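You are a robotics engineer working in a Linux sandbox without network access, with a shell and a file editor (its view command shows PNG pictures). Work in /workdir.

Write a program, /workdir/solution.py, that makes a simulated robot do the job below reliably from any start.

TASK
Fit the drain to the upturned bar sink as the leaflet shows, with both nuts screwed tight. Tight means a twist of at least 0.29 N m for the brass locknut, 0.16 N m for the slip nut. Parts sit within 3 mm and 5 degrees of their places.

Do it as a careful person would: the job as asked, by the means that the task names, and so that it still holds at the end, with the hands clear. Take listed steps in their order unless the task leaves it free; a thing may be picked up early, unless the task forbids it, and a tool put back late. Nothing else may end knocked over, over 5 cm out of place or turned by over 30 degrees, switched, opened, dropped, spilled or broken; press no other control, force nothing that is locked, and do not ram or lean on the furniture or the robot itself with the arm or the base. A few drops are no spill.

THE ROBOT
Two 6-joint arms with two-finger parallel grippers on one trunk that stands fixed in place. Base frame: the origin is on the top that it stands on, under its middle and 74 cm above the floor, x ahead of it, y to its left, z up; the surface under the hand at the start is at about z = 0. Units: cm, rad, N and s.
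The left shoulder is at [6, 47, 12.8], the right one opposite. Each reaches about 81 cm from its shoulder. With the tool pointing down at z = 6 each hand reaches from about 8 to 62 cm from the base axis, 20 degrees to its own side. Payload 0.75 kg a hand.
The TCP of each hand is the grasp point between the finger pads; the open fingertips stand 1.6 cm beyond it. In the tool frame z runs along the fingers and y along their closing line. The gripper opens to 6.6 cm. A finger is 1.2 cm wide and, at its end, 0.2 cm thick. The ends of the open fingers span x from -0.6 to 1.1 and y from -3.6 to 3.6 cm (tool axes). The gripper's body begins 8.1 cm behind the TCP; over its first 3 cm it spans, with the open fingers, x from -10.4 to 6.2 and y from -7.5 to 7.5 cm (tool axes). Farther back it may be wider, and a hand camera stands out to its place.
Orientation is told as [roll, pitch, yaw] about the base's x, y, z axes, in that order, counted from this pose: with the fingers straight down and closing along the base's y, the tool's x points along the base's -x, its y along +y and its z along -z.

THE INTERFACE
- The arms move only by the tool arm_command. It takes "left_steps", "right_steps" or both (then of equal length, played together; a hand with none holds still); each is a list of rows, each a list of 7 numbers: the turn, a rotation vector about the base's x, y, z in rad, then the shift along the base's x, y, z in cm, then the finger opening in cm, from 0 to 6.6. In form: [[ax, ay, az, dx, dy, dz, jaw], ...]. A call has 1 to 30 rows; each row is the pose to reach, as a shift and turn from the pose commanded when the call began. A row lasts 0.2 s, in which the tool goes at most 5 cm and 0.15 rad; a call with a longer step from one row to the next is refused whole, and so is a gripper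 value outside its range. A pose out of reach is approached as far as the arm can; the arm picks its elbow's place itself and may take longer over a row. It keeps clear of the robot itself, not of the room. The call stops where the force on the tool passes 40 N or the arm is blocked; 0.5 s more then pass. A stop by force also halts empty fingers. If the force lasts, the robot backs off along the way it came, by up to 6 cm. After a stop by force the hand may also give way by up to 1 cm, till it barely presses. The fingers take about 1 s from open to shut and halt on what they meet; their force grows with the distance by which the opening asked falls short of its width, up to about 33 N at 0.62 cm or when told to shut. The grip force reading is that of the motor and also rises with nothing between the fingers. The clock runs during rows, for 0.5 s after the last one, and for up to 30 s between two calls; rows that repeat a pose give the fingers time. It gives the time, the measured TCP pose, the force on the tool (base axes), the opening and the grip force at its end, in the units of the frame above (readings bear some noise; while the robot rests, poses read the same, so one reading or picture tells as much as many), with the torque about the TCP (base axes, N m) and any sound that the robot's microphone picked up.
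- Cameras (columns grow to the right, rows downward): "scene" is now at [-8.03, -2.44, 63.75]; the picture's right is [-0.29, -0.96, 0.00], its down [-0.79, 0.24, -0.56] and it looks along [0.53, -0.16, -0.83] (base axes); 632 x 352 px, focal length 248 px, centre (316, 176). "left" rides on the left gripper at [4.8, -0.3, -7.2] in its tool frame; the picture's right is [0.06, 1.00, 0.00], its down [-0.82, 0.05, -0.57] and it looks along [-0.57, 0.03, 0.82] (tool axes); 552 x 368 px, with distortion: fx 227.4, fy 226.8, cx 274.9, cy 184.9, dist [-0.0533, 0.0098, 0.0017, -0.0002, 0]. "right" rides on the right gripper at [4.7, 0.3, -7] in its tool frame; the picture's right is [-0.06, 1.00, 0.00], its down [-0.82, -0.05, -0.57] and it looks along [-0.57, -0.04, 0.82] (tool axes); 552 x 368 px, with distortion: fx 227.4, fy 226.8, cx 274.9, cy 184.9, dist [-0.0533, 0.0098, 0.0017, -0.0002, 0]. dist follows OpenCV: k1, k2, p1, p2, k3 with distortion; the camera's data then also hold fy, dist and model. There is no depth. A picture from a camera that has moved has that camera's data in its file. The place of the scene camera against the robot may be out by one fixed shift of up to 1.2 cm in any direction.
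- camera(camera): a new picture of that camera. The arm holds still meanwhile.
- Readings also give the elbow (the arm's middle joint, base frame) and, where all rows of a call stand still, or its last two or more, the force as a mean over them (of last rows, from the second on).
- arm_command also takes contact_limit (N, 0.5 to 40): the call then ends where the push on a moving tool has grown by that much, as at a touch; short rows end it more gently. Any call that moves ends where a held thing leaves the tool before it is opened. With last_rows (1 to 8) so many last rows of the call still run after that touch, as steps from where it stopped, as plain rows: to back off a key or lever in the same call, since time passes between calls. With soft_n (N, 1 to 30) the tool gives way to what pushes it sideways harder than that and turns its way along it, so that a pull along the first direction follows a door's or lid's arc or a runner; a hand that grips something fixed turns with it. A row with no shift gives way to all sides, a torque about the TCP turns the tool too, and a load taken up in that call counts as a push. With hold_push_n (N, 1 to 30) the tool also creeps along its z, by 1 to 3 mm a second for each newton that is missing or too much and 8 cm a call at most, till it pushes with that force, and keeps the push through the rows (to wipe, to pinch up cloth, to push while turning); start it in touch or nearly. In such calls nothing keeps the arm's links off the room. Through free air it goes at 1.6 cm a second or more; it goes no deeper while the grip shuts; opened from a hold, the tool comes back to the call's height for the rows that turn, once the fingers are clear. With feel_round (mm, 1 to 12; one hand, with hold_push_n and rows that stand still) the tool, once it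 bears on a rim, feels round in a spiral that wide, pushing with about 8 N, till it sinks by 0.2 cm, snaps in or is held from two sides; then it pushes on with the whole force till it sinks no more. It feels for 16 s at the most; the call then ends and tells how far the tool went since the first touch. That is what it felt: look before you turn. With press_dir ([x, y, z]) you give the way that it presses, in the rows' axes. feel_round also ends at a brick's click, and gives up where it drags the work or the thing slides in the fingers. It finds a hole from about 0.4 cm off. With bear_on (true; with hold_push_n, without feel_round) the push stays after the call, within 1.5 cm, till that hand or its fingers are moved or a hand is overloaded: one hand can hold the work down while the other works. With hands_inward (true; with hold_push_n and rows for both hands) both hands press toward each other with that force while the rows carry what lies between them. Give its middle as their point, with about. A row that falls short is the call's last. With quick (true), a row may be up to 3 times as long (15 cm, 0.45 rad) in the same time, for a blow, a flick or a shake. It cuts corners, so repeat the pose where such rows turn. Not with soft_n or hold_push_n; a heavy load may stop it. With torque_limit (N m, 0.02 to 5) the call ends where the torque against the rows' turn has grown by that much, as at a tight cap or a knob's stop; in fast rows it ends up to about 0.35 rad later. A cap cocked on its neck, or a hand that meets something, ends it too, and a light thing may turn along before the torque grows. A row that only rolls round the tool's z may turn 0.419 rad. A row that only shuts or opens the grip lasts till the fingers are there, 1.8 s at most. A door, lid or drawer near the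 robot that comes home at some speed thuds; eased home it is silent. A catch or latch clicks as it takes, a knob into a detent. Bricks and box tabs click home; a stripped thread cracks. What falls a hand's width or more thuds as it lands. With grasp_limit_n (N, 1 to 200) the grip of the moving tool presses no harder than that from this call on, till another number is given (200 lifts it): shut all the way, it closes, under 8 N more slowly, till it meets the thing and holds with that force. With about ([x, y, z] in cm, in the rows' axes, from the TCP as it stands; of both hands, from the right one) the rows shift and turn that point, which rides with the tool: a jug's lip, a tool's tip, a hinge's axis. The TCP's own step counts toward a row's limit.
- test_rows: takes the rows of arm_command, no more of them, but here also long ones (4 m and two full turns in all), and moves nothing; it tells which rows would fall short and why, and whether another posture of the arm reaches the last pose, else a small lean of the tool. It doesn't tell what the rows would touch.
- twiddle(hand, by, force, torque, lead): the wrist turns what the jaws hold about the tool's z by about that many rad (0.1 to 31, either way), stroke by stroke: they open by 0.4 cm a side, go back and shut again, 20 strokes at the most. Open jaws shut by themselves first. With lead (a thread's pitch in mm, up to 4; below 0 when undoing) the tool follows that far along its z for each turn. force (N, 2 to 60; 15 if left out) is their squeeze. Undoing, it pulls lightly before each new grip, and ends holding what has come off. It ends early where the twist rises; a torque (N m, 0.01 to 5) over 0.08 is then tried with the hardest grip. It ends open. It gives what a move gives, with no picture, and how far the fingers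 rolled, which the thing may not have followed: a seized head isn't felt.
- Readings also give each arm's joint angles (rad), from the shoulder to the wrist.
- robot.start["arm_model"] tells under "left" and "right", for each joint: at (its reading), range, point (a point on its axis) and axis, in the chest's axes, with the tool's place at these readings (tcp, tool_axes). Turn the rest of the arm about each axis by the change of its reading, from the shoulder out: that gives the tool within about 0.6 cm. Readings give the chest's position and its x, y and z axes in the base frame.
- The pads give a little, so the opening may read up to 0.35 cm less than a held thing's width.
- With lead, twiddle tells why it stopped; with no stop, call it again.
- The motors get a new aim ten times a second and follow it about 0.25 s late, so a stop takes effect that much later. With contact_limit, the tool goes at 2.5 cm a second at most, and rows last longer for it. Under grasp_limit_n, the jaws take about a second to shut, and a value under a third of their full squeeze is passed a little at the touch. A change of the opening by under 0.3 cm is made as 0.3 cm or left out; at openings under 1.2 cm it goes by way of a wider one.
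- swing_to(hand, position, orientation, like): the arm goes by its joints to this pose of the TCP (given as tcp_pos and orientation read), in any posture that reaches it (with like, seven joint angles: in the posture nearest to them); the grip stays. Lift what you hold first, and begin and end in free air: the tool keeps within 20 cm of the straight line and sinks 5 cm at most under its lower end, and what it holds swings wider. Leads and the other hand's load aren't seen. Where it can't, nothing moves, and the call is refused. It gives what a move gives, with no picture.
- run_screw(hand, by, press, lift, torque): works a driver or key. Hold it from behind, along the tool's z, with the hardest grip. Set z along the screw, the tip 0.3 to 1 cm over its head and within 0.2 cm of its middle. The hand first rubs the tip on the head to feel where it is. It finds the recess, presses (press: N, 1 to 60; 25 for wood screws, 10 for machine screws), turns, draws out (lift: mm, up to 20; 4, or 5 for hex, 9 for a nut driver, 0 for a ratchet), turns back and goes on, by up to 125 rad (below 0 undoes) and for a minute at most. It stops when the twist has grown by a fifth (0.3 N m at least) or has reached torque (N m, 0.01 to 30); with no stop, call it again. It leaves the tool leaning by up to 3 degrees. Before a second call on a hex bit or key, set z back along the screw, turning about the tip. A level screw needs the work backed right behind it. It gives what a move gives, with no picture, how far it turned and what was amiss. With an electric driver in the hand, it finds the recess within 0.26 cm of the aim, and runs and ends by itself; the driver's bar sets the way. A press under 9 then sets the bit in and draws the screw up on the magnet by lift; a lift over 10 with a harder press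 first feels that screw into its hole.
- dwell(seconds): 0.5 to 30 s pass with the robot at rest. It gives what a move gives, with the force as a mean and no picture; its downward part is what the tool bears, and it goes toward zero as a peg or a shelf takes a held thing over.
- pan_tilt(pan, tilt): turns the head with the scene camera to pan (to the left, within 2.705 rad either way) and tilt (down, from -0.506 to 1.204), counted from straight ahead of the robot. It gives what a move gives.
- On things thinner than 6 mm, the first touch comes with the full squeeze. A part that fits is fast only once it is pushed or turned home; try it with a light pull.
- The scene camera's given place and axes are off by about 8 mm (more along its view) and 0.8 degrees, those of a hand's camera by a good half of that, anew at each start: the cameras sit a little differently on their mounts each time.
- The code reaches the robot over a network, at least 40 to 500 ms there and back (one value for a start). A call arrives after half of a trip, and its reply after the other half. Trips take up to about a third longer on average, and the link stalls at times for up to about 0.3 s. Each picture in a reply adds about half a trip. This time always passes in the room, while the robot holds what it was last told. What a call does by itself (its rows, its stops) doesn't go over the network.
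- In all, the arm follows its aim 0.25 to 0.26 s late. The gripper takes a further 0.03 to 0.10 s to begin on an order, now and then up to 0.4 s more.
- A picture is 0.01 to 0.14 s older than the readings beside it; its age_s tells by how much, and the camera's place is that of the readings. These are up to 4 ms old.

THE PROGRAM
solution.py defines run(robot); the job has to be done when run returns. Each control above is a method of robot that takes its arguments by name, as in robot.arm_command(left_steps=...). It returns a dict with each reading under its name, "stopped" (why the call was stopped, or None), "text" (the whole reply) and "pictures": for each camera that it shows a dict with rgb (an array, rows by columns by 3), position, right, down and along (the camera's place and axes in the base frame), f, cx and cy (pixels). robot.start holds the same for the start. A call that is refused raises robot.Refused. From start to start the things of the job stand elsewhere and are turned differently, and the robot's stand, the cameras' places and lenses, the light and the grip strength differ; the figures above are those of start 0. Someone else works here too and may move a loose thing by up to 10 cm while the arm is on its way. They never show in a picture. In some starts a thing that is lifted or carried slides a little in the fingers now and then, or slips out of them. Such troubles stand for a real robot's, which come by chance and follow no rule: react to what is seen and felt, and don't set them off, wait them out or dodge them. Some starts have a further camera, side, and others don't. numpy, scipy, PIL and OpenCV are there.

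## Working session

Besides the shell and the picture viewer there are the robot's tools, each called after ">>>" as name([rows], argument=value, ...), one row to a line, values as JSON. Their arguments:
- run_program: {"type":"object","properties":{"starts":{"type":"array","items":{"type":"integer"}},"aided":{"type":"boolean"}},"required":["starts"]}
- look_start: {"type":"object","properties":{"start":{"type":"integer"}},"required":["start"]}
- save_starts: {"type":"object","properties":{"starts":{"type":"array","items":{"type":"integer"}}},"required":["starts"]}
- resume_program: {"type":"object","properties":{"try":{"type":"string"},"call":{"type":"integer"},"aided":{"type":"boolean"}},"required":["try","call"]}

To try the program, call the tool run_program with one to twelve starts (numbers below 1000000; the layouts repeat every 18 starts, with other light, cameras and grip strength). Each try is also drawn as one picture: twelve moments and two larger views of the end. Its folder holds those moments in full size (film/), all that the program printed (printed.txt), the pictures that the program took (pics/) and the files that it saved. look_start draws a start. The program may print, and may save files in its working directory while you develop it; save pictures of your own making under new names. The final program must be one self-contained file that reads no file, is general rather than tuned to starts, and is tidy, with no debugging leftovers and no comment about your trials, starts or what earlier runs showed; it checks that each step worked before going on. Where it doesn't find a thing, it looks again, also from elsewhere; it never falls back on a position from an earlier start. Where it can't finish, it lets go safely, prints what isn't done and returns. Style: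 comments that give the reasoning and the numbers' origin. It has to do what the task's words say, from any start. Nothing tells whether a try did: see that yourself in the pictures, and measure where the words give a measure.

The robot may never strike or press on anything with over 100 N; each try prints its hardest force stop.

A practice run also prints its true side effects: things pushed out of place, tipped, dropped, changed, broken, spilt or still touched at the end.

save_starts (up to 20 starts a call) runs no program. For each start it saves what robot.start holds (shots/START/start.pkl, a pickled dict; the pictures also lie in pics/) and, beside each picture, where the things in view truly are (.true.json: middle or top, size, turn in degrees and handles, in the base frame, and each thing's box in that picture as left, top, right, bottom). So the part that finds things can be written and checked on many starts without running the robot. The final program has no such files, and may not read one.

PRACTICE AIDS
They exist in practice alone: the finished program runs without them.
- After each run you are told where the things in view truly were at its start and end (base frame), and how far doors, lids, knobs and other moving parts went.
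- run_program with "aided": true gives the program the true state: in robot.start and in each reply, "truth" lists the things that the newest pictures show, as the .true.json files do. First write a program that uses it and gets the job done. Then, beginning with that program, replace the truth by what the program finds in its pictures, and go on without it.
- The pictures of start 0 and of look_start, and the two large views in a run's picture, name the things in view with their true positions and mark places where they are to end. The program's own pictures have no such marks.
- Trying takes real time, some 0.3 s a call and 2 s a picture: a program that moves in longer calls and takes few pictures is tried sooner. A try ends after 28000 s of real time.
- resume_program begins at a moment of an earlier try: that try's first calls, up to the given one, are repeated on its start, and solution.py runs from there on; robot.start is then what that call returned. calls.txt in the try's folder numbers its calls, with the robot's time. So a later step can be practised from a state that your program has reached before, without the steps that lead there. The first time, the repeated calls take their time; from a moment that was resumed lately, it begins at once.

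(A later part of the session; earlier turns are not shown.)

```bash
cd /workdir && python3 dev/final.py && echo "030: drops $(cat runs/030_start*/log.txt | grep -c '] DROP') retaken $(cat runs/030_start*/log.txt | grep -c '] RETAKEN') failed $(cat runs/030_start*/log.txt | grep -c '] FAILED')"; for d in runs/030_start*; do grep -E "\] (DROP|FAILED)" $d/log.txt | grep -B1 "] FAILED" | grep -v '^--' | sed "s|^|${d#runs/030_} |" | cut -c1-200; done; grep -l Traceback runs/030_start*/log.txt
```

```text
unused ['run']
undefined []
lines 2005 long []
030: drops 126 retaken 120 failed 19
start159   [c585 3021s] DROP tailpiece 12 from [ 46. -23.  23.] true ([44.7, -18.4, 4.0], 0) seen (array([ 45.1, -18.6,   4. ]), 0) sink [33.  5. 20.]
start159   [c606 3081s] FAILED tailpiece Mishap('the tailpiece slipped out of the fingers')
start161   [c536 2805s] DROP tailpiece 14 from [25. -9. 23.] true ([26.0, -11.5, 15.2], 0) seen (array([26.2, 10.5,  5.2]), 100) sink [27. -5. 20.]
start161   [c599 3460s] FAILED tailpiece Trouble('no hand can take the tailpiece where it lies')
start162   [c85 512s] DROP sealing washer 15 from [ 27. -25.  23.] true ([27.4, -26.6, 0.8], 0) seen (array([ 27.2, -26.4,   0.8]), 0) sink [32. -5. 20.]
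start162   [c96 569s] FAILED sealing washer Mishap('the sealing washer slipped out of the fingers')
start162   [c321 2296s] DROP locknut 15 from [ 37. -11.  23.] true ([43.6, -35.1, 5.8], 0) seen (array([ 44.6, -35.1,   2.2]), 5) sink [32. -5. 20.]
start162   [c321 2316s] FAILED locknut Trouble('no hand can take the locknut where it lies')
start162   [c383 2622s] DROP pressure cup 7 from [ 44. -36.  23.] true ([45.2, -37.6, 2.6], 0) seen (array([ 45.2, -37.4,   2.6]), 0) sink [32. -5. 20.]
start162   [c397 2701s] FAILED pressure cup Mishap('the pressure cup slipped out of the fingers')
start163   [c81 471s] DROP sealing washer 8 from [ 12. -18.  23.] true ([13.0, -17.1, 0.8], 1) seen (array([ 13. , -17. ,   0.8]), 0) sink [23.  0. 20.]
start163   [c97 527s] FAILED sealing washer Mishap('the sealing washer slipped out of the fingers')
start163   [c287 1458s] DROP rubber gasket 12 from [20. 19. 24.] true ([17.0, 27.5, 1.8], 0) seen (array([12.8, 26.8,  0.2]), 0) sink [22.  0. 20.]
start163   [c300 1533s] FAILED rubber gasket Mishap('the rubber gasket slipped out of the fingers')
start163   [c410 2094s] DROP tailpiece 13 from [ 40. -17.  23.] true ([45.2, -35.7, 4.0], 0) seen (array([ 41.3, -19. ,   4. ]), 0) sink [23. -0. 20.]
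start163   [c424 2150s] FAILED tailpiece Mishap('the tailpiece slipped out of the fingers')
start163   [c453 2311s] DROP slip nut 4 from [29. 46. 17.] true ([30.7, 47.4, 0.9], 179) seen (array([30.8, 47.3,  0.9]), 180) sink [23. -0. 20.]
start163   [c495 2475s] FAILED slip nut Mishap('the slip nut slipped out of the fingers')
start164   [c123 636s] DROP sealing washer 8 from [ 31. -18.  24.] true ([30.6, -17.4, 0.8], 0) seen (array([ 30.4, -17.3,   0.8]), 0) sink [22.  0. 20.]
start164   [c140 704s] FAILED sealing washer Mishap('the sealing washer slipped out of the fingers')
start164   [c166 809s] DROP tailpiece 14 from [27. -1. 23.] true ([60.3, -14.9, 2.0], 91) seen (array([ 21.4, -15.4,   4.6]), 82) sink [22.  0. 20.]
start164   [c181 1039s] FAILED tailpiece Trouble('no hand can take the tailpiece where it lies')
start164   [c288 1457s] DROP rubber gasket 11 from [20. 21. 24.] true ([18.3, 19.4, 1.8], 17) seen (array([18.1, 19.5,  1.7]), 17) sink [22.  0. 20.]
start164   [c300 1494s] FAILED rubber gasket Mishap('the rubber gasket slipped out of the fingers')
start165   [c142 960s] DROP tailpiece 16 from [28. 11. 23.] true ([34.1, -16.8, 4.0], 0) seen (array([27.2, 20.9, 13.8]), 92) sink [32. 10. 20.]
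start165   [c184 1732s] FAILED tailpiece Trouble('no hand can take the tailpiece where it lies')
start169   [c132 675s] DROP slip nut 3 from [36. 58. 14.] true ([34.9, 59.8, 0.8], 0) seen (array([35.2, 59.4,  0.8]), 0) sink [27. 10. 20.]
start169   [c143 719s] FAILED slip nut Mishap('the slip nut slipped out of the fingers')
start169   [c218 986s] DROP pressure cup 8 from [ 29. -20.  24.] true ([25.3, -21.5, 2.6], 0) seen (array([ 24.6, -21.8,   2.6]), 0) sink [27. 10. 20.]
start169   [c230 1025s] FAILED pressure cup Mishap('the pressure cup slipped out of the fingers')
start170   [c143 727s] DROP rubber gasket 15 from [27. 15. 24.] true ([25.2, 12.7, 7.0], 64) seen (array([36.9, 28.2,  0.7]), 6) sink [28.  0. 20.]
start170   [c232 1024s] FAILED rubber gasket Trouble('the rubber gasket is nowhere to be seen')
start170   [c508 4367s] DROP pressure cup 11 from [ 41. -23.  23.] true ([40.5, -23.8, 6.0], 55) seen None sink [28.  0. 20.]
start170   [c508 4367s] FAILED pressure cup Trouble('the pressure cup is nowhere to be seen')
start170   [c531 4432s] DROP locknut 6 from [  9. -27.  22.] true ([9.3, -28.1, 0.6], 0) seen (array([  9.5, -27.9,   0.5]), 0) sink [28.  0. 20.]
start170   [c570 4600s] FAILED tailpiece Trouble('no hand can take the tailpiece where it lies')
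start170   [c625 4740s] DROP locknut 10 from [ 41. -40.  23.] true ([39.4, -43.0, 0.8], 0) seen (array([ 39.7, -42.7,   0.6]), 0) sink [28.  0. 20.]
start170   [c637 4774s] FAILED locknut Mishap('the right arm was stopped on its way')
```

```bash
cd /workdir && grep -E "STOPPED" runs/030_start*/log.txt | grep -v "held thing left" | cut -c1-260; echo; grep -B14 -A8 "has left its place" runs/030_start163/log.txt | cut -c1-200
```

```text
runs/030_start163/log.txt:  [c189 950s] STOPPED arm_command stopped in row 1 (left hand): the force on the tool passed its limit at 51 N (the readings are from after the stop); the commanded pose is now the measured one t: 444.6 | left_tcp_pos: [28.96, 43.18, 
runs/030_start163/log.txt:  [c592 2950s] STOPPED arm_command None t: 1485.5 | left_tcp_pos: [30.94, 43.04, 34.11] | left_orientation: [-0.012, -0.103, 0.031] | left_contact_force: [0.9, -0.3, 0.6] | left_wrist_torque: [-0.02, -0.01, 0.0] | left_opening: 6.61 |
runs/030_start166/log.txt:  [c376 1792s] STOPPED arm_command None t: 883.7 | left_tcp_pos: [31.09, 42.31, 34.19] | left_orientation: [-0.084, -0.119, -0.121] | left_contact_force: [0.0, 0.6, 0.7] | left_wrist_torque: [0.02, -0.04, 0.0] | left_opening: 2.6 | le
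runs/030_start166/log.txt:  [c378 1794s] STOPPED arm_command None t: 885.5 | left_tcp_pos: [31.09, 42.31, 34.19] | left_orientation: [-0.084, -0.119, -0.121] | left_contact_force: [0.4, 0.0, 0.0] | left_wrist_torque: [0.0, 0.01, -0.02] | left_opening: 2.6 | le
runs/030_start167/log.txt:  [c144 770s] STOPPED arm_command None t: 328.6 | left_tcp_pos: [24.98, 39.25, 4.69] | left_orientation: [-0.016, -0.949, -1.464] | left_contact_force: [1.0, 0.4, 1.1] | left_wrist_torque: [-0.03, 0.04, -0.05] | left_opening: 5.2 | le
runs/030_start167/log.txt:  [c146 772s] STOPPED arm_command None t: 331.0 | left_tcp_pos: [24.84, 39.94, 4.33] | left_orientation: [-0.01, -0.951, -1.466] | left_contact_force: [-0.7, -2.3, 1.6] | left_wrist_torque: [0.13, 0.12, 0.04] | left_opening: 6.6 | lef
runs/030_start170/log.txt:  [c637 4774s] STOPPED arm_command stopped in row 12 (right hand): the force on the tool passed its limit at 41 N (the readings are from after the stop); the commanded pose is now the measured one t: 2471.5 | left_tcp_pos: [31.27, 42.

  [c536 2678s] grip tailpiece [ 0.07   0.092 -0.056] 3.67 13.5
      truth c537 flanged tailpiece [41.5, -16.0, 8.5] 92
  [c538 2684s] held [ 0.081 -0.009  0.326  0.001  0.027] 0.991
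  [c538 2684s] RETAKEN tailpiece ([41.5, -16.0, 8.5], 92) 91.77
  [c538 2684s] stopover 1.505 [ 34.   -54.     0.05] 0.0 1.227
      truth c539 flanged tailpiece [34.2, -53.5, 26.0] 28
      truth c540 flanged tailpiece [34.0, -53.8, 15.1] 4
  [c541 2698s] held [ 0.069 -0.004  0.477 -0.008 -0.028] 0.762
      truth c542 flanged tailpiece [34.0, -53.4, 4.1] 4
      truth c543 flanged tailpiece [34.2, -53.4, 4.0] 1
  [c548 2713s] cost 0.249
  [c548 2713s] plan pressure cup [ 18.054 -28.02    0.   ] right 0.2 2.793 6.6 0.0
      truth c552 pressure cup [20.7, -35.8, 2.6] 0
  [c558 2733s] confirm pressure cup (np.float64(0.1), np.float64(0.96), array([ 0.124, -0.071,  0.004,  0.023,  0.009]))
  [c559 2734s] MISHAP the pressure cup has left its place
  [c559 2738s] cost 0.282
  [c559 2738s] plan pressure cup [ 18.093 -28.032   0.002] right 0.2 -1.047 6.6 0.0
  [c562 2743s] aim right [ 4.647  4.281 -6.9    2.984  2.726  3.847] [ 6.591  4.978 -7.661 -0.127  2.274  6.918] [-6.552  2.104  2.161 -1.766 -4.131 -2.12 ]
  [c565 2759s] ends [None]
  [c565 2795s] spot pressure cup [(0.62, array([ 20.7, -36.1,   2.9]), 0.01), (0.43, array([ 20.7, -36.1,   2.9]), 0.01), (0.1, array([ 62.7, -58.3,   4.2]), 2.15), (0.09, array([ 65.1, -60.6,   3.6])
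  [c568 2838s] spot pressure cup [(0.76, array([ 20.7, -36. ,   2.9]), 0.01), (0.52, array([ 20.7, -36. ,   2.9]), 0.01), (0.14, array([ 20.3, -36.4,   2.2]), 2.14), (0.1, array([ 21.1, -35.6,   2.6])
  [c568 2851s] identify [(0.86, 0.01, array([ 20.7, -36. ,   2.9]), True), (0.86, 0.01, array([ 20.7, -36. ,   2.9]), True), None, None, None, None]
  [c568 2852s] MISHAP the pressure cup is not where it was
```

```bash
cd /workdir; ls; wc -l src/*.py solution.py; cat dev/final.py
```

```text
dev
pics
runs
shots
solution.py
src
src_024
src_026
src_028
start0
tmp
   322 src/a_arm.py
   508 src/b_see.py
   158 src/c_world.py
   275 src/d_room.py
   329 src/e_cell.py
   425 src/f_job.py
    19 src/g_run.py
  2004 solution.py
  4040 total
# builds the stripped, self-contained program
import glob,ast,re,sys,builtins
src=''.join(open(f).read() for f in sorted(glob.glob('/workdir/src/[a-g]_*.py')))
lines=[l for l in src.split('\n') if not re.match(r'\s*(note|debug_view)\(',l)]
text='\n'.join(lines)
tree=ast.parse(text)
assert 'note(' not in text and 'debug_view' not in text
out=sys.argv[1] if len(sys.argv)>1 else '/workdir/solution.py'
open(out,'w').write(text)
names=[n.id for n in ast.walk(tree) if isinstance(n,ast.Name) and isinstance(n.ctx,ast.Load)]+[n.attr for n in ast.walk(tree) if isinstance(n,ast.Attribute) and isinstance(n.ctx,ast.Load)]
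defs=[n.name for n in ast.walk(tree) if isinstance(n,(ast.FunctionDef,ast.ClassDef))]+[n.id for n in ast.walk(tree) if isinstance(n,ast.Name) and isinstance(n.ctx,ast.Store)]+[n.attr for n in ast.walk(tree) if isinstance(n,ast.Attribute) and isinstance(n.ctx,ast.Store)]
print('unused',sorted({d for d in defs if d not in names and not d.startswith('_')}))
args=[a.arg for n in ast.walk(tree) if isinstance(n,ast.arguments) for a in n.args+n.kwonlyargs+[x for x in (n.vararg,n.kwarg) if x]]
imps=[a.asname or a.name for n in ast.walk(tree) if isinstance(n,(ast.Import,ast.ImportFrom)) for a in n.names]+[n.name for n in ast.walk(tree) if isinstance(n,ast.ExceptHandler)]
print('undefined',sorted({n.id for n in ast.walk(tree) if isinstance(n,ast.Name) and n.id not in defs+args+imps+dir(builtins)}))
print('lines',len(lines),'long',[(i+1,len(l)) for i,l in enumerate(lines) if len(l)>125])
```

```bash
cd /workdir; cat src/f_job.py
```

```text
# ----------------------------------------------------------------------- job

GOES = 15
# What it costs to set a part down and take it again, in the planner's terms.
DETOUR = 3


class Load:
    """A part in a hand, and its pose in the tool's axes."""

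    def __init__(self, arm, task, held):
        self.arm, self.task, self.shape, self.held = arm, task, task.shape, held
        self.gripped_turn = held[:3, :3]

    @property
    def frame(self):
        return self.arm.tool @ self.held

    @property
    def pinched(self):
        """Whether the jaws stand at the part's width; the pads give by up to 0.35 cm, and nuts have corners."""
        return -0.6 < self.arm.reading("opening") - self.task.width < 0.4


class Wrench:
    """A hand astride a nut, which it turns about the nut's upright axis; a growing roll screws it down."""

    def __init__(self, arm, place):
        self.arm, self.place, self.roll, self.lean = arm, place.copy(), 0.0, 0.0
        self.sweep, self.brisk = 1.5, 0.4
        # A hand that cannot stand upright here leans, and then the whole arm has to swing round the nut.
        while self.lean < 0.6 and min(arm.ease(self.tool(end * self.sweep, self.lean)) for end in (-1, 1)) < 0.24:
            self.lean, self.sweep, self.brisk = self.lean + 0.05, 1.0, 0.13

    def tool(self, roll, lean, lift=0.0):
        turn = heading(bearing(self.arm, self.place) - roll, lean)
        return pose(turn, self.place + Z * (0.35 + lift) - turn[:, 2] * TIP_DEPTH)

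    def way_in(self, clear):
        """Poses that bring the open fingers from a clear height to the nut: leaning, which reaches farther."""
        above = self.tool(0, max(self.lean, 0.5), 1.6)
        return [backed(above, clear), above, self.tool(0, max(self.lean, 0.15), 1.4), self.tool(0, self.lean)]

    def leave(self, clear):
        for tool in self.way_in(clear)[-2::-1]:
            self.arm.nudge(tool, stride=1.0)

    def turn(self, roll, step):
        rolls = np.linspace(self.roll, roll, int(np.ceil(abs(roll - self.roll) / step)) + 1)
        through = self.arm.play([self.arm.centred(self.tool(each, self.lean)) for each in rolls])
        self.roll = roll if through else spin_of(self.tool(0, self.lean)[:3, :3] @ self.arm.tool[:3, :3].T)[2]
        note("turn", self.roll, "lag", self.arm.aimed[5] - self.arm.angles[5], self.arm.reading("wrist_torque"), self.arm.reading("contact_force"), self.arm.tool[:3, 3] - self.tool(self.roll, self.lean)[:3, 3], self.arm.reading("opening"))

    def tighten(self, twist):
        """Turn in short steps for the rest of a stroke.  Gives the twist that the nut bears if it is enough, else 0."""
        # The wrist's own friction is up to 0.1 N m of the reading, and single readings chatter.
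        least, borne, step = twist + 0.15, [], 0.15
        while self.roll < self.sweep + 0.3 * bool(borne):
            self.turn(self.roll + step, 0.05)
            torque = self.arm.reading("wrist_torque")[2]
            borne = borne + [torque] if torque > least else []
            if len(borne) == 4:
                return np.median(borne)
            # Shorter steps once the nut bites, and next to none when it bears half as much again.
            step = 0.15 if torque < 0.22 else 0.05 if torque < 1.5 * least else 0.004
        return 0


def persist(step, *arguments):
    """Do a step; after a mishap, have another go from how things then stand."""
    for attempt in range(GOES):
        try:
            return step(*arguments)
        except Mishap as mishap:
            note("MISHAP", mishap)
            if attempt == GOES - 1:
                raise Trouble(f"{mishap}, and {GOES} goes have not helped") from None
            print(f"Going at it again: {mishap}.")


class Job(Workplace):
    def __init__(self, robot):
        super().__init__(robot)
        self.last_seen, self.failed, self.puts = {}, {shape: [] for shape in PARTS}, Counter()

    def prepare(self):
        self.survey()
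        for arm in self.arms[::-1]:
            persist(self.study_strainer, arm)
        # Nothing is put on before all the parts are known to be there.
        for shape in PARTS:
            if shape not in self.world.things:
                persist(self.hunt, shape, self.strainer * [1, 1, 0])

    def fit(self, task):
        """Bring one part to its place."""
        shape = task.shape
        if self.load and not self.load.pinched:
            self.lose()
        if not self.load:
            if shape not in self.world.things:
                self.hunt(shape, self.last_seen[shape])
            frame = self.world.things[shape].frame
            if self.seated(task, frame, task.rest):
                return
            self.pick(CUP_BY_FLANGE if shape is CUP and tilt(frame) > 2.6 else task)
        arm = self.load.arm
        self.put()
        frame = persist(self.examine, arm, task, task.rest)
        if frame is None:
            self.world.remove(shape)
            raise Mishap(f"the {shape.name} is not on the strainer")
        if not self.seated(task, frame, task.rest):
            # The locknut looks the same from both sides, but upside down it slides past its thread.
            inverted = shape is LOCKNUT and frame[2, 3] < self.strainer[2] + task.rest - 0.45
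            frame = shape.reverse(frame) if inverted else frame
            self.world.add(shape, frame[:3, 3], (1, 1, 1), frame[:3, :3])
            raise Mishap(f"the {shape.name} " + ("is upside down" if inverted else "does not sit in its place"))

    def lose(self):
        self.last_seen[self.load.shape] = self.load.frame[:3, 3] * [1, 1, 0]
        self.load = None

    def sight_part(self, view, mark):
        """A part's pose by a close picture, or None if it is not there as marked."""
        shape = mark.shape
        if mark in view.sightings:
            return pose(place=self.world.local_place(view, mark))
        # The two ends of a part that lies on its side are easily taken for one another.
        ends = [mark.frame] + [shape.reverse(mark.frame)] * (mark.fallen and shape.two_ended)
        found = [view.find_tipped(shape, inverse(view.camera) @ end, 1.0) for end in ends]
        note("ends", [each and (each.conviction, (view.camera @ each.frame)[:3, 2]) for each in found])
        best = max(filter(None, found), key=lambda each: each.conviction + 0.04 * (each is found[0]), default=None)
        if best is None:
            return None
        frame = view.camera @ best.frame
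        # A part that has left its mark may be moving still, so it is looked at anew.
        if stray(mark.frame, frame, shape) > (1.2 if mark.fallen else 0.5) or best is not found[0]:
            self.mark(shape, frame)
            raise Mishap(f"the {shape.name} does not lie as it seemed to")
        return frame

    def planner(self, task, mark=None):
        walls = self.walls(mark.drum[:3], mark.drum[3]) if mark else self.walls(self.strainer, 0)
        return Planner(task, self.strainer, self.blocks(but=mark) + walls)

    def choose_grasp(self, task, mark):
        """A grasp with which the part can be put on; or else one with which it can be laid down in a better way."""
        planner, failed = self.planner(task, mark), self.failed[task.shape]
        cost, *grasp = planner.best_grasp(self.arms, mark, planner.delivery, failed)
        if cost > DETOUR + 1:
            other_cost, *other = planner.best_grasp(self.arms, mark, planner.stopover, failed)
            note("detour?", cost, other_cost)
            if other_cost + DETOUR < cost:
                return other
        if cost == np.inf:
            raise Trouble(f"no hand can take the {task.shape.name} where it lies")
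        note("cost", cost)
        return grasp

    def pick(self, task):
        shape, mark = task.shape, self.world.things[task.shape]
        arm, held, yaw, opening = self.choose_grasp(task, mark)
        note("plan", shape.name, mark.place, arm.side, np.arctan2(*inverse(held)[::2, 2] * [1, -1]), yaw, opening, tilt(mark.frame))
        grasp, clear = grasp_on(mark.frame, held, yaw), mark.top + STAND_OFF
        # It counts as failed until the part is in the fingers.
        self.failed[shape].append(grasp[:3, :3])
        arm.jaw = opening
        self.travel(arm, backed(grasp, clear))
        view = self.look(arm)
        self.last_seen[shape] = mark.place.copy()
        frame = self.sight_part(view, mark)
        debug_view(view, [(shape, inverse(view.camera) @ (mark.frame if frame is None else frame))]) if frame is None or mark.fallen else None
        if frame is None:
            self.world.remove(shape)
            self.failed[shape].clear()
            self.follow_up(view, shape)
            raise Mishap(f"the {shape.name} is not where it was")
        self.tried[shape].clear()
        grasp = grasp_on(frame, held, yaw)
        try:
            self.close_in(arm, shape, backed(grasp, mark.top + 0.7), 0.07, 0.3)
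            self.confirm(arm, shape, frame)
            self.close_in(arm, shape, grasp, 0.1, 0.1)
        except Mishap:
            arm.go(backed(grasp, clear), stride=1.5)
            arm.sure = False
            raise
        arm.set_jaw(0, task.force)
        note("grip", shape.name, arm.tool[:3, 3] - grasp[:3, 3], arm.reading("opening"), arm.reading("grasp_force"))
        self.world.remove(shape)
        load = Load(arm, task, held)
        if not load.pinched:
            arm.set_jaw(opening)
            arm.go(backed(grasp, clear), stride=1.5)
            raise Mishap(f"the fingers missed the {shape.name}")
        self.load = load
        self.failed[shape].clear()
        # Straight up if the arm can, since that is the way that brushes against nothing.
        lifted = moved(grasp, Z * (backed(grasp, clear) - grasp)[2, 3])
        arm.nudge(lifted if arm.ease(lifted) > 0.17 else backed(grasp, clear), stride=1.0)
        self.check_load(self.look(arm))

    def close_in(self, arm, shape, tool, sideways, upward):
        """Bring the fingers to a pose at a part, within these cm if friction allows, and 2.5 mm more at worst."""
        miss = arm.settle(tool, sideways, upward) if arm.nudge(tool) else np.ones(3)
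        if length(miss[:2]) > 0.3 or abs(miss[2]) > upward + 0.25:
            note("miss", miss)
            raise Mishap(f"the fingers did not get down to the {shape.name}")

    def confirm(self, arm, shape, frame):
        """A last look before the fingers go down round a part: they would knock one that has been moved meanwhile."""
        view = self.look(arm, learn=False)
        guess = inverse(view.camera) @ frame
        sighting = view.fit(shape, view.slide(shape, guess, 0.3, 0.3)[0])
        note("confirm", shape.name, sighting and (round(sighting.quality, 2), round(sighting.share, 2), difference(guess, sighting.frame, shape)))
        debug_view(view, [(shape, sighting.frame if sighting else guess)]) if not sighting or sighting.quality < 0.5 else None
        # Most of a true outline lies on edges, and next to none of one on the bare table.
        if sighting and sighting.quality < 0.35:
            raise Mishap(f"the {shape.name} has left its place")

    def check_load(self, view):
        """Measure how the part sits in the fingers now.  Gives how far it has slid, in cm."""
        load, mount = self.load, self.load.arm.mount
        if not load.pinched:
            debug_view(view, [])
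            raise Mishap(f"the {load.shape.name} slipped out of the fingers")
        sighting = view.find_held(load.shape, load.held, load.gripped_turn)
        debug_view(view, [(load.shape, sighting.frame if sighting else inverse(mount) @ load.held)])
        # Where the strainer hides the part, the jaws alone vouch for it.
        if sighting is None:
            note("held not seen")
            return 0.0
        before, load.held = load.held, mount @ sighting.frame
        note("held", difference(before, load.held, load.shape), sighting.quality)
        return stray(before, load.held, load.shape)

    def put(self):
        load = self.load
        arm, task = load.arm, load.task
        base = self.world.things[task.base]
        cost, yaw = self.planner(task).delivery(arm, load.held)
        if cost == np.inf:
            self.set_down()
            raise Mishap(f"the {task.shape.name} had to be set down for a better grasp")
        # If the part has not gone on where the pictures say, try a little way round about.
        self.puts[task.shape] += 1
        offset = 0.12 * (self.puts[task.shape] > 2) * spin(Z * 2.1 * self.puts[task.shape]) @ X

        def over(height):
            return tool_for(load.held, np.r_[base.place[:2], self.strainer[2] + height] + offset, yaw)
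        # First to one side, where the camera sees past the part to what it goes on.
        hover, aside = over(task.entry + HOVER), 0 if task.by_wall else task.shape.radius + 2.5
        try:
            self.travel(arm, max((moved(hover, hover[:3, 1] * side * aside) for side in (-1, 1)), key=arm.ease))
            self.check_load(self.look(arm))
            note("axis", base.place, base in self.world.views[-1].sightings)
            if arm.ease(over(task.entry + HOVER)) < 0.12:
                raise Mishap(f"the {task.shape.name} has slid in the fingers")
            arm.nudge(over(task.entry + HOVER), stride=1.0)
            if not self.lower(over):
                arm.nudge(over(task.entry + HOVER))
                raise Mishap(f"the {task.shape.name} would not slide on")
        except Mishap:
            # A part that slips out right over its place has most likely dropped into it.
            if load.pinched or length((load.frame[:3, 3] - base.place)[:2]) > 2:
                raise
        arm.set_jaw(task.width + 0.6 if task.by_wall else task.opening)
        self.load = None
        self.last_seen[task.shape] = base.place * [1, 1, 0]
        self.world.add(task.shape, self.strainer + Z * task.rest, (0.15, 0.15, 0.3))
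        # Out along the fingers till they are over everything; straight up where one of them is inside a ring.
        tool, clear = arm.tool, self.summit + 2
        arm.nudge(moved(tool, Z * (backed(tool, clear) - tool)[2, 3]) if task.by_wall else backed(tool, clear))

    def lower(self, over):
        """Slide the held part down its axis in short steps.  Tells whether a picture then shows it all the way on."""
        load = self.load
        arm, task = load.arm, load.task
        top, loose = task.entry + 0.6, task.loose
        for _ in range(3):
            arm.nudge(over(top))
            arm.settle(over(top), upward=0.2)
            note("over", arm.tool[:3, 3] - over(top)[:3, 3])
            if self.check_load(self.look(arm, learn=False)) < 0.15:
                break
        if task.shape is WASHER:
            # It is no wider than the strainer's mouth, so the fingertips have to stop short of that.
            loose = max(loose, 0.1 - carry(inverse(load.held), TIP_CORNERS)[:, 2].min())
        for height in np.linspace(top, loose, int(np.ceil((top - loose) / 0.8)) + 1)[1:]:
            # Where it catches, it is rocked a little to each side.
            for rock in (0 * X, X, Y, -X, -Y):
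                if not load.pinched:
                    raise Mishap(f"the {task.shape.name} slipped out of the fingers")
                if not arm.sure:
                    return False
                arm.nudge(moved(over(height), 0.15 * rock))
                miss = arm.settle(moved(over(height), 0.15 * rock), sideways=0.12, upward=0.25, goes=3)
                note("down", height, miss, arm.reading("contact_force"))
                if miss[2] < 0.29:
                    break
            else:
                return False
        for _ in range(3):
            self.check_load(self.look(arm, learn=False))
            miss = load.frame[:3, 3] - (over(loose) @ load.held)[:3, 3]
            note("let go?", loose, miss, tilt(load.frame))
            # A part that has been pushed up in the fingers is caught; more pushing would squeeze it out.
            if miss[2] > 0.33 or not arm.sure:
                break
            if length(miss[:2]) < (0.15 if loose > -0.2 and task.shape is WASHER else 0.3) and tilt(load.frame) < 0.07:
                return True
            arm.nudge(over(loose))
            arm.settle(over(loose), sideways=0.07, upward=0.25, goes=3)
        return False

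    def set_down(self):
        """Leave the held part on a free spot of the table, as nearly upright as the hand can."""
        load, arm, shape = self.load, self.load.arm, self.load.shape
        cost, tool = self.planner(load.task).stopover(arm, load.held)
        note("stopover", cost, (tool @ load.held)[:3, 3], tilt(tool @ load.held), np.pi - tilt(tool))
        if cost == np.inf:
            raise Trouble(f"there is no way to set the {shape.name} down")
        frame, above = tool @ load.held, Z * (shape.top + shape.radius + 1)
        self.travel(arm, moved(tool, above))
        self.check_load(self.look(arm))
        tool = frame @ inverse(load.held)
        tool = moved(tool, Z * shortfall(tool, hand_points(load.task.opening)))
        if arm.nudge(tool, stride=1.0):
            arm.settle(tool, goes=3)
        arm.set_jaw(load.task.opening)
        self.lose()
        self.mark(shape, frame)
        tool = moved(tool, -1.5 * tool[:3, 2])
        for each in (tool, moved(tool, above)):
            arm.nudge(each, stride=1.0)

    def seated(self, task, frame, height):
        """The task's 3 mm and 5 degrees; sideways the strainer itself keeps a part that is down within 1.5 mm."""
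        miss = frame[:3, 3] - self.strainer - Z * height
        # The rings are seen from farther off, and the cup and the locknut will show that they lie flat.
        return length(miss[:2]) < 0.35 and abs(miss[2]) < (0.45 if task.by_wall else 0.27) and tilt(frame) < 0.07

    def examine(self, arm, task, height):
        """The pose of a part on the sink, or None; if it does not seem seated, it is looked at from other sides too."""
        shape, mark, best = task.shape, self.world.things[task.shape], (0, None)
        for turn, lean in ((0, 0.3), (0.5, 0.3), (-0.5, 0.3), (0, 0.7)):
            tool = self.viewpoint(arm, mark.place + Z * (shape.top if shape.top > 3 else 0), turn, lean, shape.close_up)
            if tool is None:
                continue
            arm.jaw = OPEN
            self.travel(arm, tool)
            view = self.look(arm)
            sighting = view.sightings.get(mark) or view.find_tipped(shape, inverse(view.camera) @ mark.frame, 0.9)
            debug_view(view, [(shape, sighting.frame if sighting else inverse(view.camera) @ mark.frame)])
            note("seat", shape.name, sighting and ((view.camera @ sighting.frame)[:3, 3] - self.strainer - Z * height, tilt(view.camera @ sighting.frame), sighting.quality, mark in view.sightings))
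            if sighting and self.seated(task, view.camera @ sighting.frame, height):
                return view.camera @ sighting.frame
            if sighting and sighting.quality > best[0]:
                best = sighting.quality, view.camera @ sighting.frame
        return best[1]

    def screw(self, task):
        """Run a nut down its thread stroke by stroke, then tighten it."""
        shape, mark = task.shape, self.world.things[task.shape]
        pitch, home, twist = task.thread
        # The nearer arm; of two that are about as near, the one that is already there.
        arm = min(self.arms, key=lambda each: length(each.shoulder - mark.place)
                  + 0.02 * length(each.tool[:3, 3] - mark.place))
        wrench, clear = Wrench(arm, mark.place), self.summit + 2.5
        note("screw", arm.side, wrench.lean, arm.ease(wrench.tool(wrench.sweep, wrench.lean)))
        arm.jaw = OPEN
        self.travel(arm, wrench.way_in(clear)[0])
        wrench.place = self.world.local_place(self.look(arm), mark)
        for tool in wrench.way_in(clear)[1:]:
            arm.nudge(tool)
            miss = arm.settle(tool, goes=3)
            note("in", miss)
        if length(miss) > 0.4 or not arm.sure:
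            wrench.leave(clear)
            raise Mishap(f"the fingers did not get astride the {shape.name}")
        heights, tight = [], 0
        # It ends when the nut is tight, or when four strokes have not brought it down by one stroke's worth.
        while not tight and arm.sure and (len(heights) < 5 or heights[-5] - heights[-1] > pitch * wrench.sweep / np.pi):
            wrench.turn(-wrench.sweep, wrench.brisk)
            view = self.look(arm, learn=False)
            sighting = view.find(shape, inverse(view.camera) @ pose(place=wrench.place), 0.3)
            if sighting:
                wrench.place[2] = (view.camera @ sighting.frame)[2, 3]
                note("nut", (view.camera @ sighting.frame)[:3, 3] - self.strainer, tilt(view.camera @ sighting.frame), sighting.quality)
            heights.append(max(wrench.place[2] - self.strainer[2], home - 0.2))
            # Briskly and with a light grip while the seat is surely some way off: the picture is good to 0.04 cm.
            free = min((heights[-1] - home - 0.06) / pitch * 2 * np.pi, 2 * wrench.sweep)
            if free > 0.5:
                arm.set_jaw(0, 12)
                wrench.turn(free - wrench.sweep, wrench.brisk)
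            if wrench.roll < wrench.sweep - 0.2:
                arm.set_jaw(0)
                tight = wrench.tighten(twist)
            wrench.place[2] -= pitch * (wrench.roll + wrench.sweep) / (2 * np.pi)
            arm.set_jaw(OPEN)
        wrench.turn(0, wrench.brisk)
        wrench.leave(clear)
        self.world.add(shape, wrench.place, (0.3, 0.3, 0.3))
        if not tight:
            raise Mishap(f"the {shape.name} turns without coming tight")
        frame = persist(self.examine, arm, task, home)
        if frame is None or not self.seated(task, frame, home):
            raise Trouble(f"the {shape.name} is tight, but is not seen at the end of its thread")
        print(f"The {shape.name} is home; the wrist read {tight:.2f} N m on it, where {twist} N m is asked.")

    def finish(self):
        """Let go of anything still held, and take both hands clear."""
        try:
            if self.load and self.load.pinched:
                self.set_down()
            self.load = None
            for arm in self.arms:
                if arm.jaw == 0:
                    arm.set_jaw(OPEN)
                self.park(arm)
        except Exception as trouble:
            print(f"The hands may not be clear: {trouble}.")
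```

```bash
cd /workdir; cat src/e_cell.py src/g_run.py
```

```text
# ------------------------------------------------------------------ workplace

# Poses (x, y, z, azimuth, lean) for the left hand, mirrored for the right: high above
# everything, and turned so that between them they show all of that arm's side.
SURVEY = ((27, 42, 32, 0, 0.1), (27, 44, 28, 1.2, 0.1), (38, 36, 31, 0, 0.3), (42, 16, 32, -0.8, 0.3),
          (28, 12, 33, -1.2, 0.45), (30, 24, 30, -1.2, 0.1), (17, 21, 29, -2.6, 0.1), (27, 38, 30, -2.6, -0.15),
          (26, 44, 27, -2.2, -0.15), (26, 38, 31, -1.0, -0.15))
PARK = (31, 43, 34, 0, 0.1)
CONVINCING = 0.48
HALF_TURN = np.arange(0, np.pi, np.pi / 36)


def station(arm, x, y, z, azimuth, lean):
    sign = np.sign(arm.shoulder[1])
    return pose(heading(sign * azimuth, lean), (x, sign * y, z))


def aimed_at(point, azimuth, lean, away):
    """The tool's pose that shows a point so many cm from the camera, clear of the fingers."""
    turn = heading(azimuth, lean)
    return pose(turn, point - turn @ [4.75 - away * np.sin(0.3), 0, away * np.cos(0.3) - 7.15])


def circles(radii, height):
    return np.vstack([revolve((radius, height), YAWS) for radius in radii])


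def spots(shape):
    """Where a shape may stand: the sink between the arms, a part anywhere within their reach."""
    if shape is STRAINER:
        return lattice(np.arange(12, 48, 0.3), np.arange(-24, 24, 0.3), 0)
    return lattice(np.arange(-8, 72, 0.5), np.arange(-72, 76, 0.5), 0)


def taken(shape, place, marks):
    """Whether one of these things is known to stand where a shape is thought to be."""
    return any(length((place - mark.place)[:2]) < 0.75 * (shape.radius + mark.shape.radius) for mark in marks)


class Workplace:
    """The arms and what is known of the table: finding things, and getting about among them."""

    def __init__(self, robot):
        self.robot = robot
        self.arms = [Arm(robot, side) for side in ("left", "right")]
        self.world = World(self.arms)
        self.fixtures = []
        self.load = None
        # For each part, the places that were inspected since it was last seen for sure.
        self.tried = {shape: [] for shape in PARTS}

    @property
    def strainer(self):
        return self.world.things[STRAINER].place

    def snap(self, arm):
        view = View(arm, self.robot.camera(camera=arm.side)["pictures"][arm.side])
        self.world.views.append(view)
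        return view

    def look(self, arm, learn=True):
        """Take a picture, find in it what should be there, and learn from that."""
        for old in self.world.views:
            old.forget()
        view = self.snap(arm)
        view.prepare()
        self.world.screen(view)
        if self.load:
            view.blockers.append((self.load.shape, inverse(arm.mount) @ self.load.held))
        if learn:
            self.world.sight_all(view)
            self.world.adjust()
        return view

    def survey(self):
        """Look over the table with both hands; find everything, and calibrate the arms on it."""
        for arm in self.arms:
            arm.go(station(arm, *PARK))
            arm.find_aim()
        for arm in self.arms:
            views = []
            for each in SURVEY:
                # A move that falls short costs only a view: each picture bears the pose that it was taken from.
                arm.go(station(arm, *each))
                views.append(self.snap(arm))
            arm.go(station(arm, *PARK))
            self.world.seat_camera(views)
        self.make_out(self.world.views)

    def make_out(self, views):
        for view in views:
            view.prepare()
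        self.gather(views)
        self.world.adjust((1e4, 1e3, 100, 30, 12, 12))
        for _ in range(2):
            for view in views:
                self.world.screen(view)
                self.world.sight_all(view)
            self.world.adjust((30, 12, 12))
        for shape, mark in self.world.things.items():
            if not any(mark in view.sightings for view in views):
                self.world.remove(shape)
        things = self.world.things
        if STRAINER not in things:
            raise Trouble("the sink's strainer is not to be seen")
        self.add_fixture(views, things[STRAINER], map(sink_blocks, HALF_TURN), circles(np.arange(12, 21), 0))
        # The leaflet stands somewhere behind the sink, and faces the robot.
        feet = lattice(np.arange(14, 24), np.arange(-45, 46, 1.5), np.linspace(-0.1, 0.1, 5))
        self.add_fixture(views, things[STRAINER], (leaflet_blocks(*foot) for foot in feet),
                         lattice(np.arange(14, 28), np.arange(-66, 67, 1.5), 0))
        for shape in (GASKET, RING):
            if shape in things:
                self.add_fixture(views, things[shape], map(rack_blocks, HALF_TURN), circles((2.2, 3, 3.7, 6.3), 1.3))

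    def gather(self, views):
        """Mark each shape where the pictures agree best; before calibration they differ by up to 5 cm.

        The clearest case goes first, so that one white part is not taken for the other.
        """
        cases = []
        for shape in (STRAINER,) + PARTS:
            found = sorted(((view, sighting, (view.camera @ sighting.frame)[:3, 3]) for view in views
                            for sighting in view.search(shape, spots(shape), pose(place=Z * shape.rest))
                            if sighting.merit > 0.07),
                           key=lambda each: each[1].merit)
            for _, _, place in found:
                group = {view: (sighting, at) for view, sighting, at in found if length((at - place)[:2]) < 5}
                # An outline of the wrong size fits only at the wrong height.
                evidence = sum(each.merit**2 / (1 + ((at[2] - shape.rest) / 3)**4) for each, at in group.values())
                # The strainer has no colour to go by, and scores about a third as high.
                cases.append((evidence * (1 if shape.colour else 3), shape, group))
        for evidence, shape, group in sorted(cases, key=lambda case: -case[0]):
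            place = np.r_[np.median([at[:2] for _, at in group.values()], 0), shape.rest]
            things = self.world.things
            if evidence > 0.08 and shape not in things and not taken(shape, place, things.values()):
                note("gather", shape.name, evidence, place)
                mark = self.world.add(shape, place, (10, 10, 0.5 if shape is STRAINER else 0.02))
                for view, (sighting, _) in group.items():
                    view.sightings[mark] = sighting

    def add_fixture(self, views, mark, choices, points):
        """Note what stands by a mark: the set of blocks that best covers just those points that are not bare table."""
        covered = np.zeros(len(points))
        for view in views:
            own = carry(inverse(view.camera), points + mark.place * [1, 1, 0])
            covered += view.in_sight(own) * (0.5 - sample(view.colours["table"], view.project(own)))
        blocks = max(choices, key=lambda blocks: covered @ np.clip(0.5 - distance(points, blocks), 0, 1))
        self.fixtures.append((mark, blocks))

    def viewpoint(self, arm, point, turn, lean, away):
        """A pose that shows a point, leaning this much and so far away, or as little more as reach and room need."""
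        hand, blocks = hand_points(OPEN), self.blocks() + self.walls(point, 2)
        tools = (aimed_at(point, bearing(arm, point) + turn, each, away + more)
                 for each in np.arange(lean, 1.2, 0.05) for more in (0, 1.5, 3))
        return next((tool for tool in tools if arm.ease(tool) > 0.3 and elbow_room(arm, tool, hand, blocks) > 2), None)

    def study_strainer(self, arm):
        """Close pictures of the strainer from several sides: they calibrate the arm just where it must be exact."""
        mark, seen = self.world.things[STRAINER], 0
        for turn, lean, away in ((0.6, 0.5, 15), (0, 0.15, 17), (-0.6, 0.5, 15), (0, 0.85, 15)):
            tool = self.viewpoint(arm, self.strainer, turn, lean, away)
            if tool is not None:
                self.travel(arm, tool)
                seen += mark in self.look(arm).sightings
        note("study", arm.side, seen)
        if not seen:
            raise Trouble(f"the {arm.side} hand cannot make out the strainer")

    def hunt(self, shape, near):
        """Find a part that is not where it was: first from the poses that best show that place, then from all.

        Only when none of them has shown it beyond doubt will a fainter likeness do.
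        """
        self.world.remove(shape)

        def remoteness(arm, tool):
            own = carry(inverse(tool @ arm.mount), near)
            return length(own / length(own) - [0, -0.25, 0.97]) + 0.02 * length(own)
        stations = [(arm, station(arm, *each)) for arm in self.arms for each in SURVEY]
        for least, most_goes in ((CONVINCING, 2), (0.3, 4)):
            for arm, tool in sorted(stations, key=lambda each: remoteness(*each)):
                arm.jaw = OPEN
                self.travel(arm, tool)
                if self.follow_up(self.look(arm), shape, least, most_goes):
                    return
        raise Trouble(f"the {shape.name} is nowhere to be seen")

    def follow_up(self, view, shape, least=CONVINCING, most_goes=2):
        """Inspect where a picture most likely shows a part, each go from a new side.  Tells whether it is there."""
        for merit, frame in self.spot(view, shape, self.perches(shape)):
            point = carry(frame, shape.middle)
            goes = sum(length((point - each)[:2]) < 4 for each in self.tried[shape])
            if merit > 0.12 and goes < most_goes:
                self.tried[shape].append(point)
                close = self.inspect(shape, frame, (0, 0.8, -0.8, 1.6)[goes])
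                return close is not None and self.identify(close, shape, point, least)
        return False

    def perches(self, shape):
        """Where a part may have come to lie, each place at the height of the table or of the fixture there."""
        places = spots(shape)
        tops = [each[2] * (distance(places, [each]) < 0) for each in self.fixture_blocks]
        return places + Z * np.max(tops, 0)[:, None]

    def credible(self, view, sighting, slack):
        """Whether a sighted part rests on the table or on something else within so many cm, and is no other thing."""
        shape, frame = sighting.shape, view.camera @ sighting.frame
        hull = carry(frame, shape.hull)
        tops = [each[2] for each in self.blocks() if distance(hull * [1, 1, 0], [each]).min() < 0]
        # One part may well lie on another; it is only the pale ones that are easily confused.
        alike = [mark for mark in view.sightings if not {shape.colour, mark.shape.colour} & {"red", "blue", "black"}]
        return -slack < hull[:, 2].min() < max(tops, default=0) + slack \
            and distance(hull, OWN_BLOCKS + self.fixture_blocks).min() > -slack - 1.5 \
            and not taken(shape, carry(frame, shape.middle), alike)

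    def spot(self, view, shape, places, close=False):
        """The poses in which a picture may show a part, with their merits, the likeliest first."""
        # By edges as well as by colour where that is cheap, and for steel, which mirrors the table when it lies aslant.
        blurs = (0, 2.5) if close or shape.colour == "steel" else (0,)
        found = [each for stance in shape.stances(np.arange(16) * np.pi / 8, close) for blur in blurs
                 for each in view.search(shape, places, stance, blur)]
        # From afar, a part's depth is good to 1.8 cm.
        found = sorted(((each.merit, view.camera @ each.frame) for each in found if self.credible(view, each, 1.8)),
                       key=lambda each: -each[0])
        note("spot", shape.name, [(round(float(m), 2), carry(f, shape.middle).round(1), round(float(tilt(f)), 2)) for m, f in found[:4]])
        debug_view(view, [(shape, inverse(view.camera) @ f) for m, f in found[:1]])
        return found

    def inspect(self, shape, guess, first_turn):
        """A close picture of a likely place, if a hand can get there."""
        point = carry(guess, shape.middle)
        for arm in sorted(self.arms, key=lambda arm: length(arm.shoulder - point)):
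            # Till it is known better, it is in the way as it seems to lie.
            self.world.add(shape, guess[:3, 3], (2, 2, 2), guess[:3, :3])
            turns = (first_turn, -0.8, 0, 1.6, -1.6, 3)
            tools = (self.viewpoint(arm, point, turn, 0.15, shape.close_up) for turn in turns)
            tool = next((each for each in tools if each is not None), None)
            if tool is not None:
                arm.jaw = OPEN
                self.travel(arm, tool)
            self.world.remove(shape)
            if tool is not None:
                return self.look(arm)
        return None

    def identify(self, view, shape, point, least):
        """Mark a part as a close picture shows it near a point: upright, propped up, on its side or upside down."""
        places = self.perches(shape)
        seeds = [frame for _, frame in self.spot(view, shape, places[length((places - point)[:, :2]) < 5], True)[:4]]
        seeds += [shape.reverse(seed) for seed in seeds[:2] if shape.two_ended]
        found = [view.find_tipped(shape, inverse(view.camera) @ seed, 1.0, 0.7) for seed in seeds]
        note("identify", [each and (round(float(each.conviction), 2), round(float(tilt(view.camera @ each.frame)), 2), carry(view.camera @ each.frame, shape.middle).round(1), self.credible(view, each, 0.6)) for each in found])
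        best = max((each for each in found if each and each.conviction > least and self.credible(view, each, 0.6)),
                   key=lambda each: each.conviction, default=None)
        debug_view(view, [(shape, best.frame)] if best else [])
        if best is None:
            return False
        frame = view.camera @ best.frame
        self.mark(shape, shape.reverse(frame) if frame[2, 2] < 0 and not shape.two_ended else frame)
        self.world.sight_all(view)
        self.world.adjust()
        return True

    def mark(self, shape, frame):
        """Note a part's pose, as upright and as on the table where it is so within a close picture's errors."""
        if tilt(frame) > 0.055:
            self.world.add(shape, frame[:3, 3], (1, 1, 1), frame[:3, :3])
        elif frame[2, 3] > 0.35:
            self.world.add(shape, frame[:3, 3], (1, 1, 0.3))
        else:
            self.world.add(shape, frame[:3, 3] * [1, 1, 0], (1, 1, 0.02))

    @property
    def fixture_blocks(self):
        return [each + block(mark.place, 0, 0) for mark, blocks in self.fixtures for each in blocks]

    def blocks(self, but=None):
        """All obstacles; but for one mark, and for whatever is threaded on one axis with it."""
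        return OWN_BLOCKS + self.fixture_blocks + [mark.drum for mark in self.world.things.values()
                                                   if but is None or length((mark.place - but.place)[:2]) > 1]

    def walls(self, point, radius):
        """The bench ends 41 cm behind the sink and 67 cm to each side, maybe at walls; those lie beyond any part."""
        if STRAINER not in self.world.things:
            return []
        back, side = np.maximum((41, 67), np.abs(point - self.strainer)[:2] + radius + 0.5) + 100
        return [block(self.strainer + shift, 200, 0, (100, 100)) for shift in (X * back, Y * side, -Y * side)]

    @property
    def summit(self):
        """The height of the highest thing that the hands pass over."""
        return max([STRAINER.rest] + [mark.top for mark in self.world.things.values()])

    def travel(self, arm, goal):
        """Up over everything, across, and down; the other arm makes way first."""
        for other in self.arms:
            if other is not arm:
                self.park(other)
        self.fly(arm, goal)

    def park(self, arm):
        if length(arm.tool[:3, 3] - station(arm, *PARK)[:3, 3]) > 3:
            self.fly(arm, station(arm, *PARK))

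    def fly(self, arm, goal):
        hand, blocks = hand_points(arm.jaw), self.blocks() + self.walls(goal[:3, 3], 8)
        if self.load:
            hand = np.vstack([hand, carry(self.load.held, self.load.shape.hull[::2])])
        # The hand, and whatever hangs below it, passes a good 3 cm over the summit.
        height = self.summit + 3.4 - min((hand @ tool[2, :3]).min() for tool in (arm.tool, goal))
        if not arm.sure and distance(carry(arm.tool, hand), OWN_BLOCKS).min() < 1:
            # Where the robot has stopped the hand next to its own body, it allows no move but one away from that.
            steps = [moved(arm.tool, step) for step in circles([2.5], 1)]
            arm.go(max(steps, key=lambda tool: elbow_room(arm, tool, hand, blocks)))
        if not arm.sure and arm.go(raised(arm, arm.tool_at(arm.aimed), height + 2)):
            arm.find_aim()
        first, last = raised(arm, arm.tool_at(arm.aimed), height), raised(arm, goal, height)
        routes = [[first, last]]
        if leeway(arm, routes[0], hand, blocks) < 1:
            routes += [[first, raised(arm, station(arm, *each), height), last] for each in (PARK,) + SURVEY[2:7]]
        route = max(routes, key=lambda route: leeway(arm, route, hand, blocks) - 0.05 * len(route))
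        if not arm.sure and arm.go(*route):
            arm.find_aim()
            route = []
        if not (arm.sure and arm.go(*route, goal)):
            raise Mishap(f"the {self.load.shape.name} slipped out of the fingers" if self.load and not self.load.pinched
                         else f"the {arm.side} arm was stopped on its way")


def run(robot):
    job = Job(robot)
    steps = [("find the parts", job.prepare)]
    for task in TASKS:
        steps.append((f"put on the {task.shape.name}", partial(persist, job.fit, task)))
        if task.thread:
            steps.append((f"screw the {task.shape.name} tight", partial(persist, job.screw, task)))
    for count, (name, step) in enumerate(steps):
        try:
            step()
        except Exception as trouble:
            # Whatever went wrong, the hands are still to be taken clear.
            print(f"Could not {name}: {trouble}.\nNot done: {', '.join(name for name, _ in steps[count:])}.")
            break
    else:
        print("The drain is fitted: each part was seen in its place, and both nuts are tight.")
    job.finish()
```

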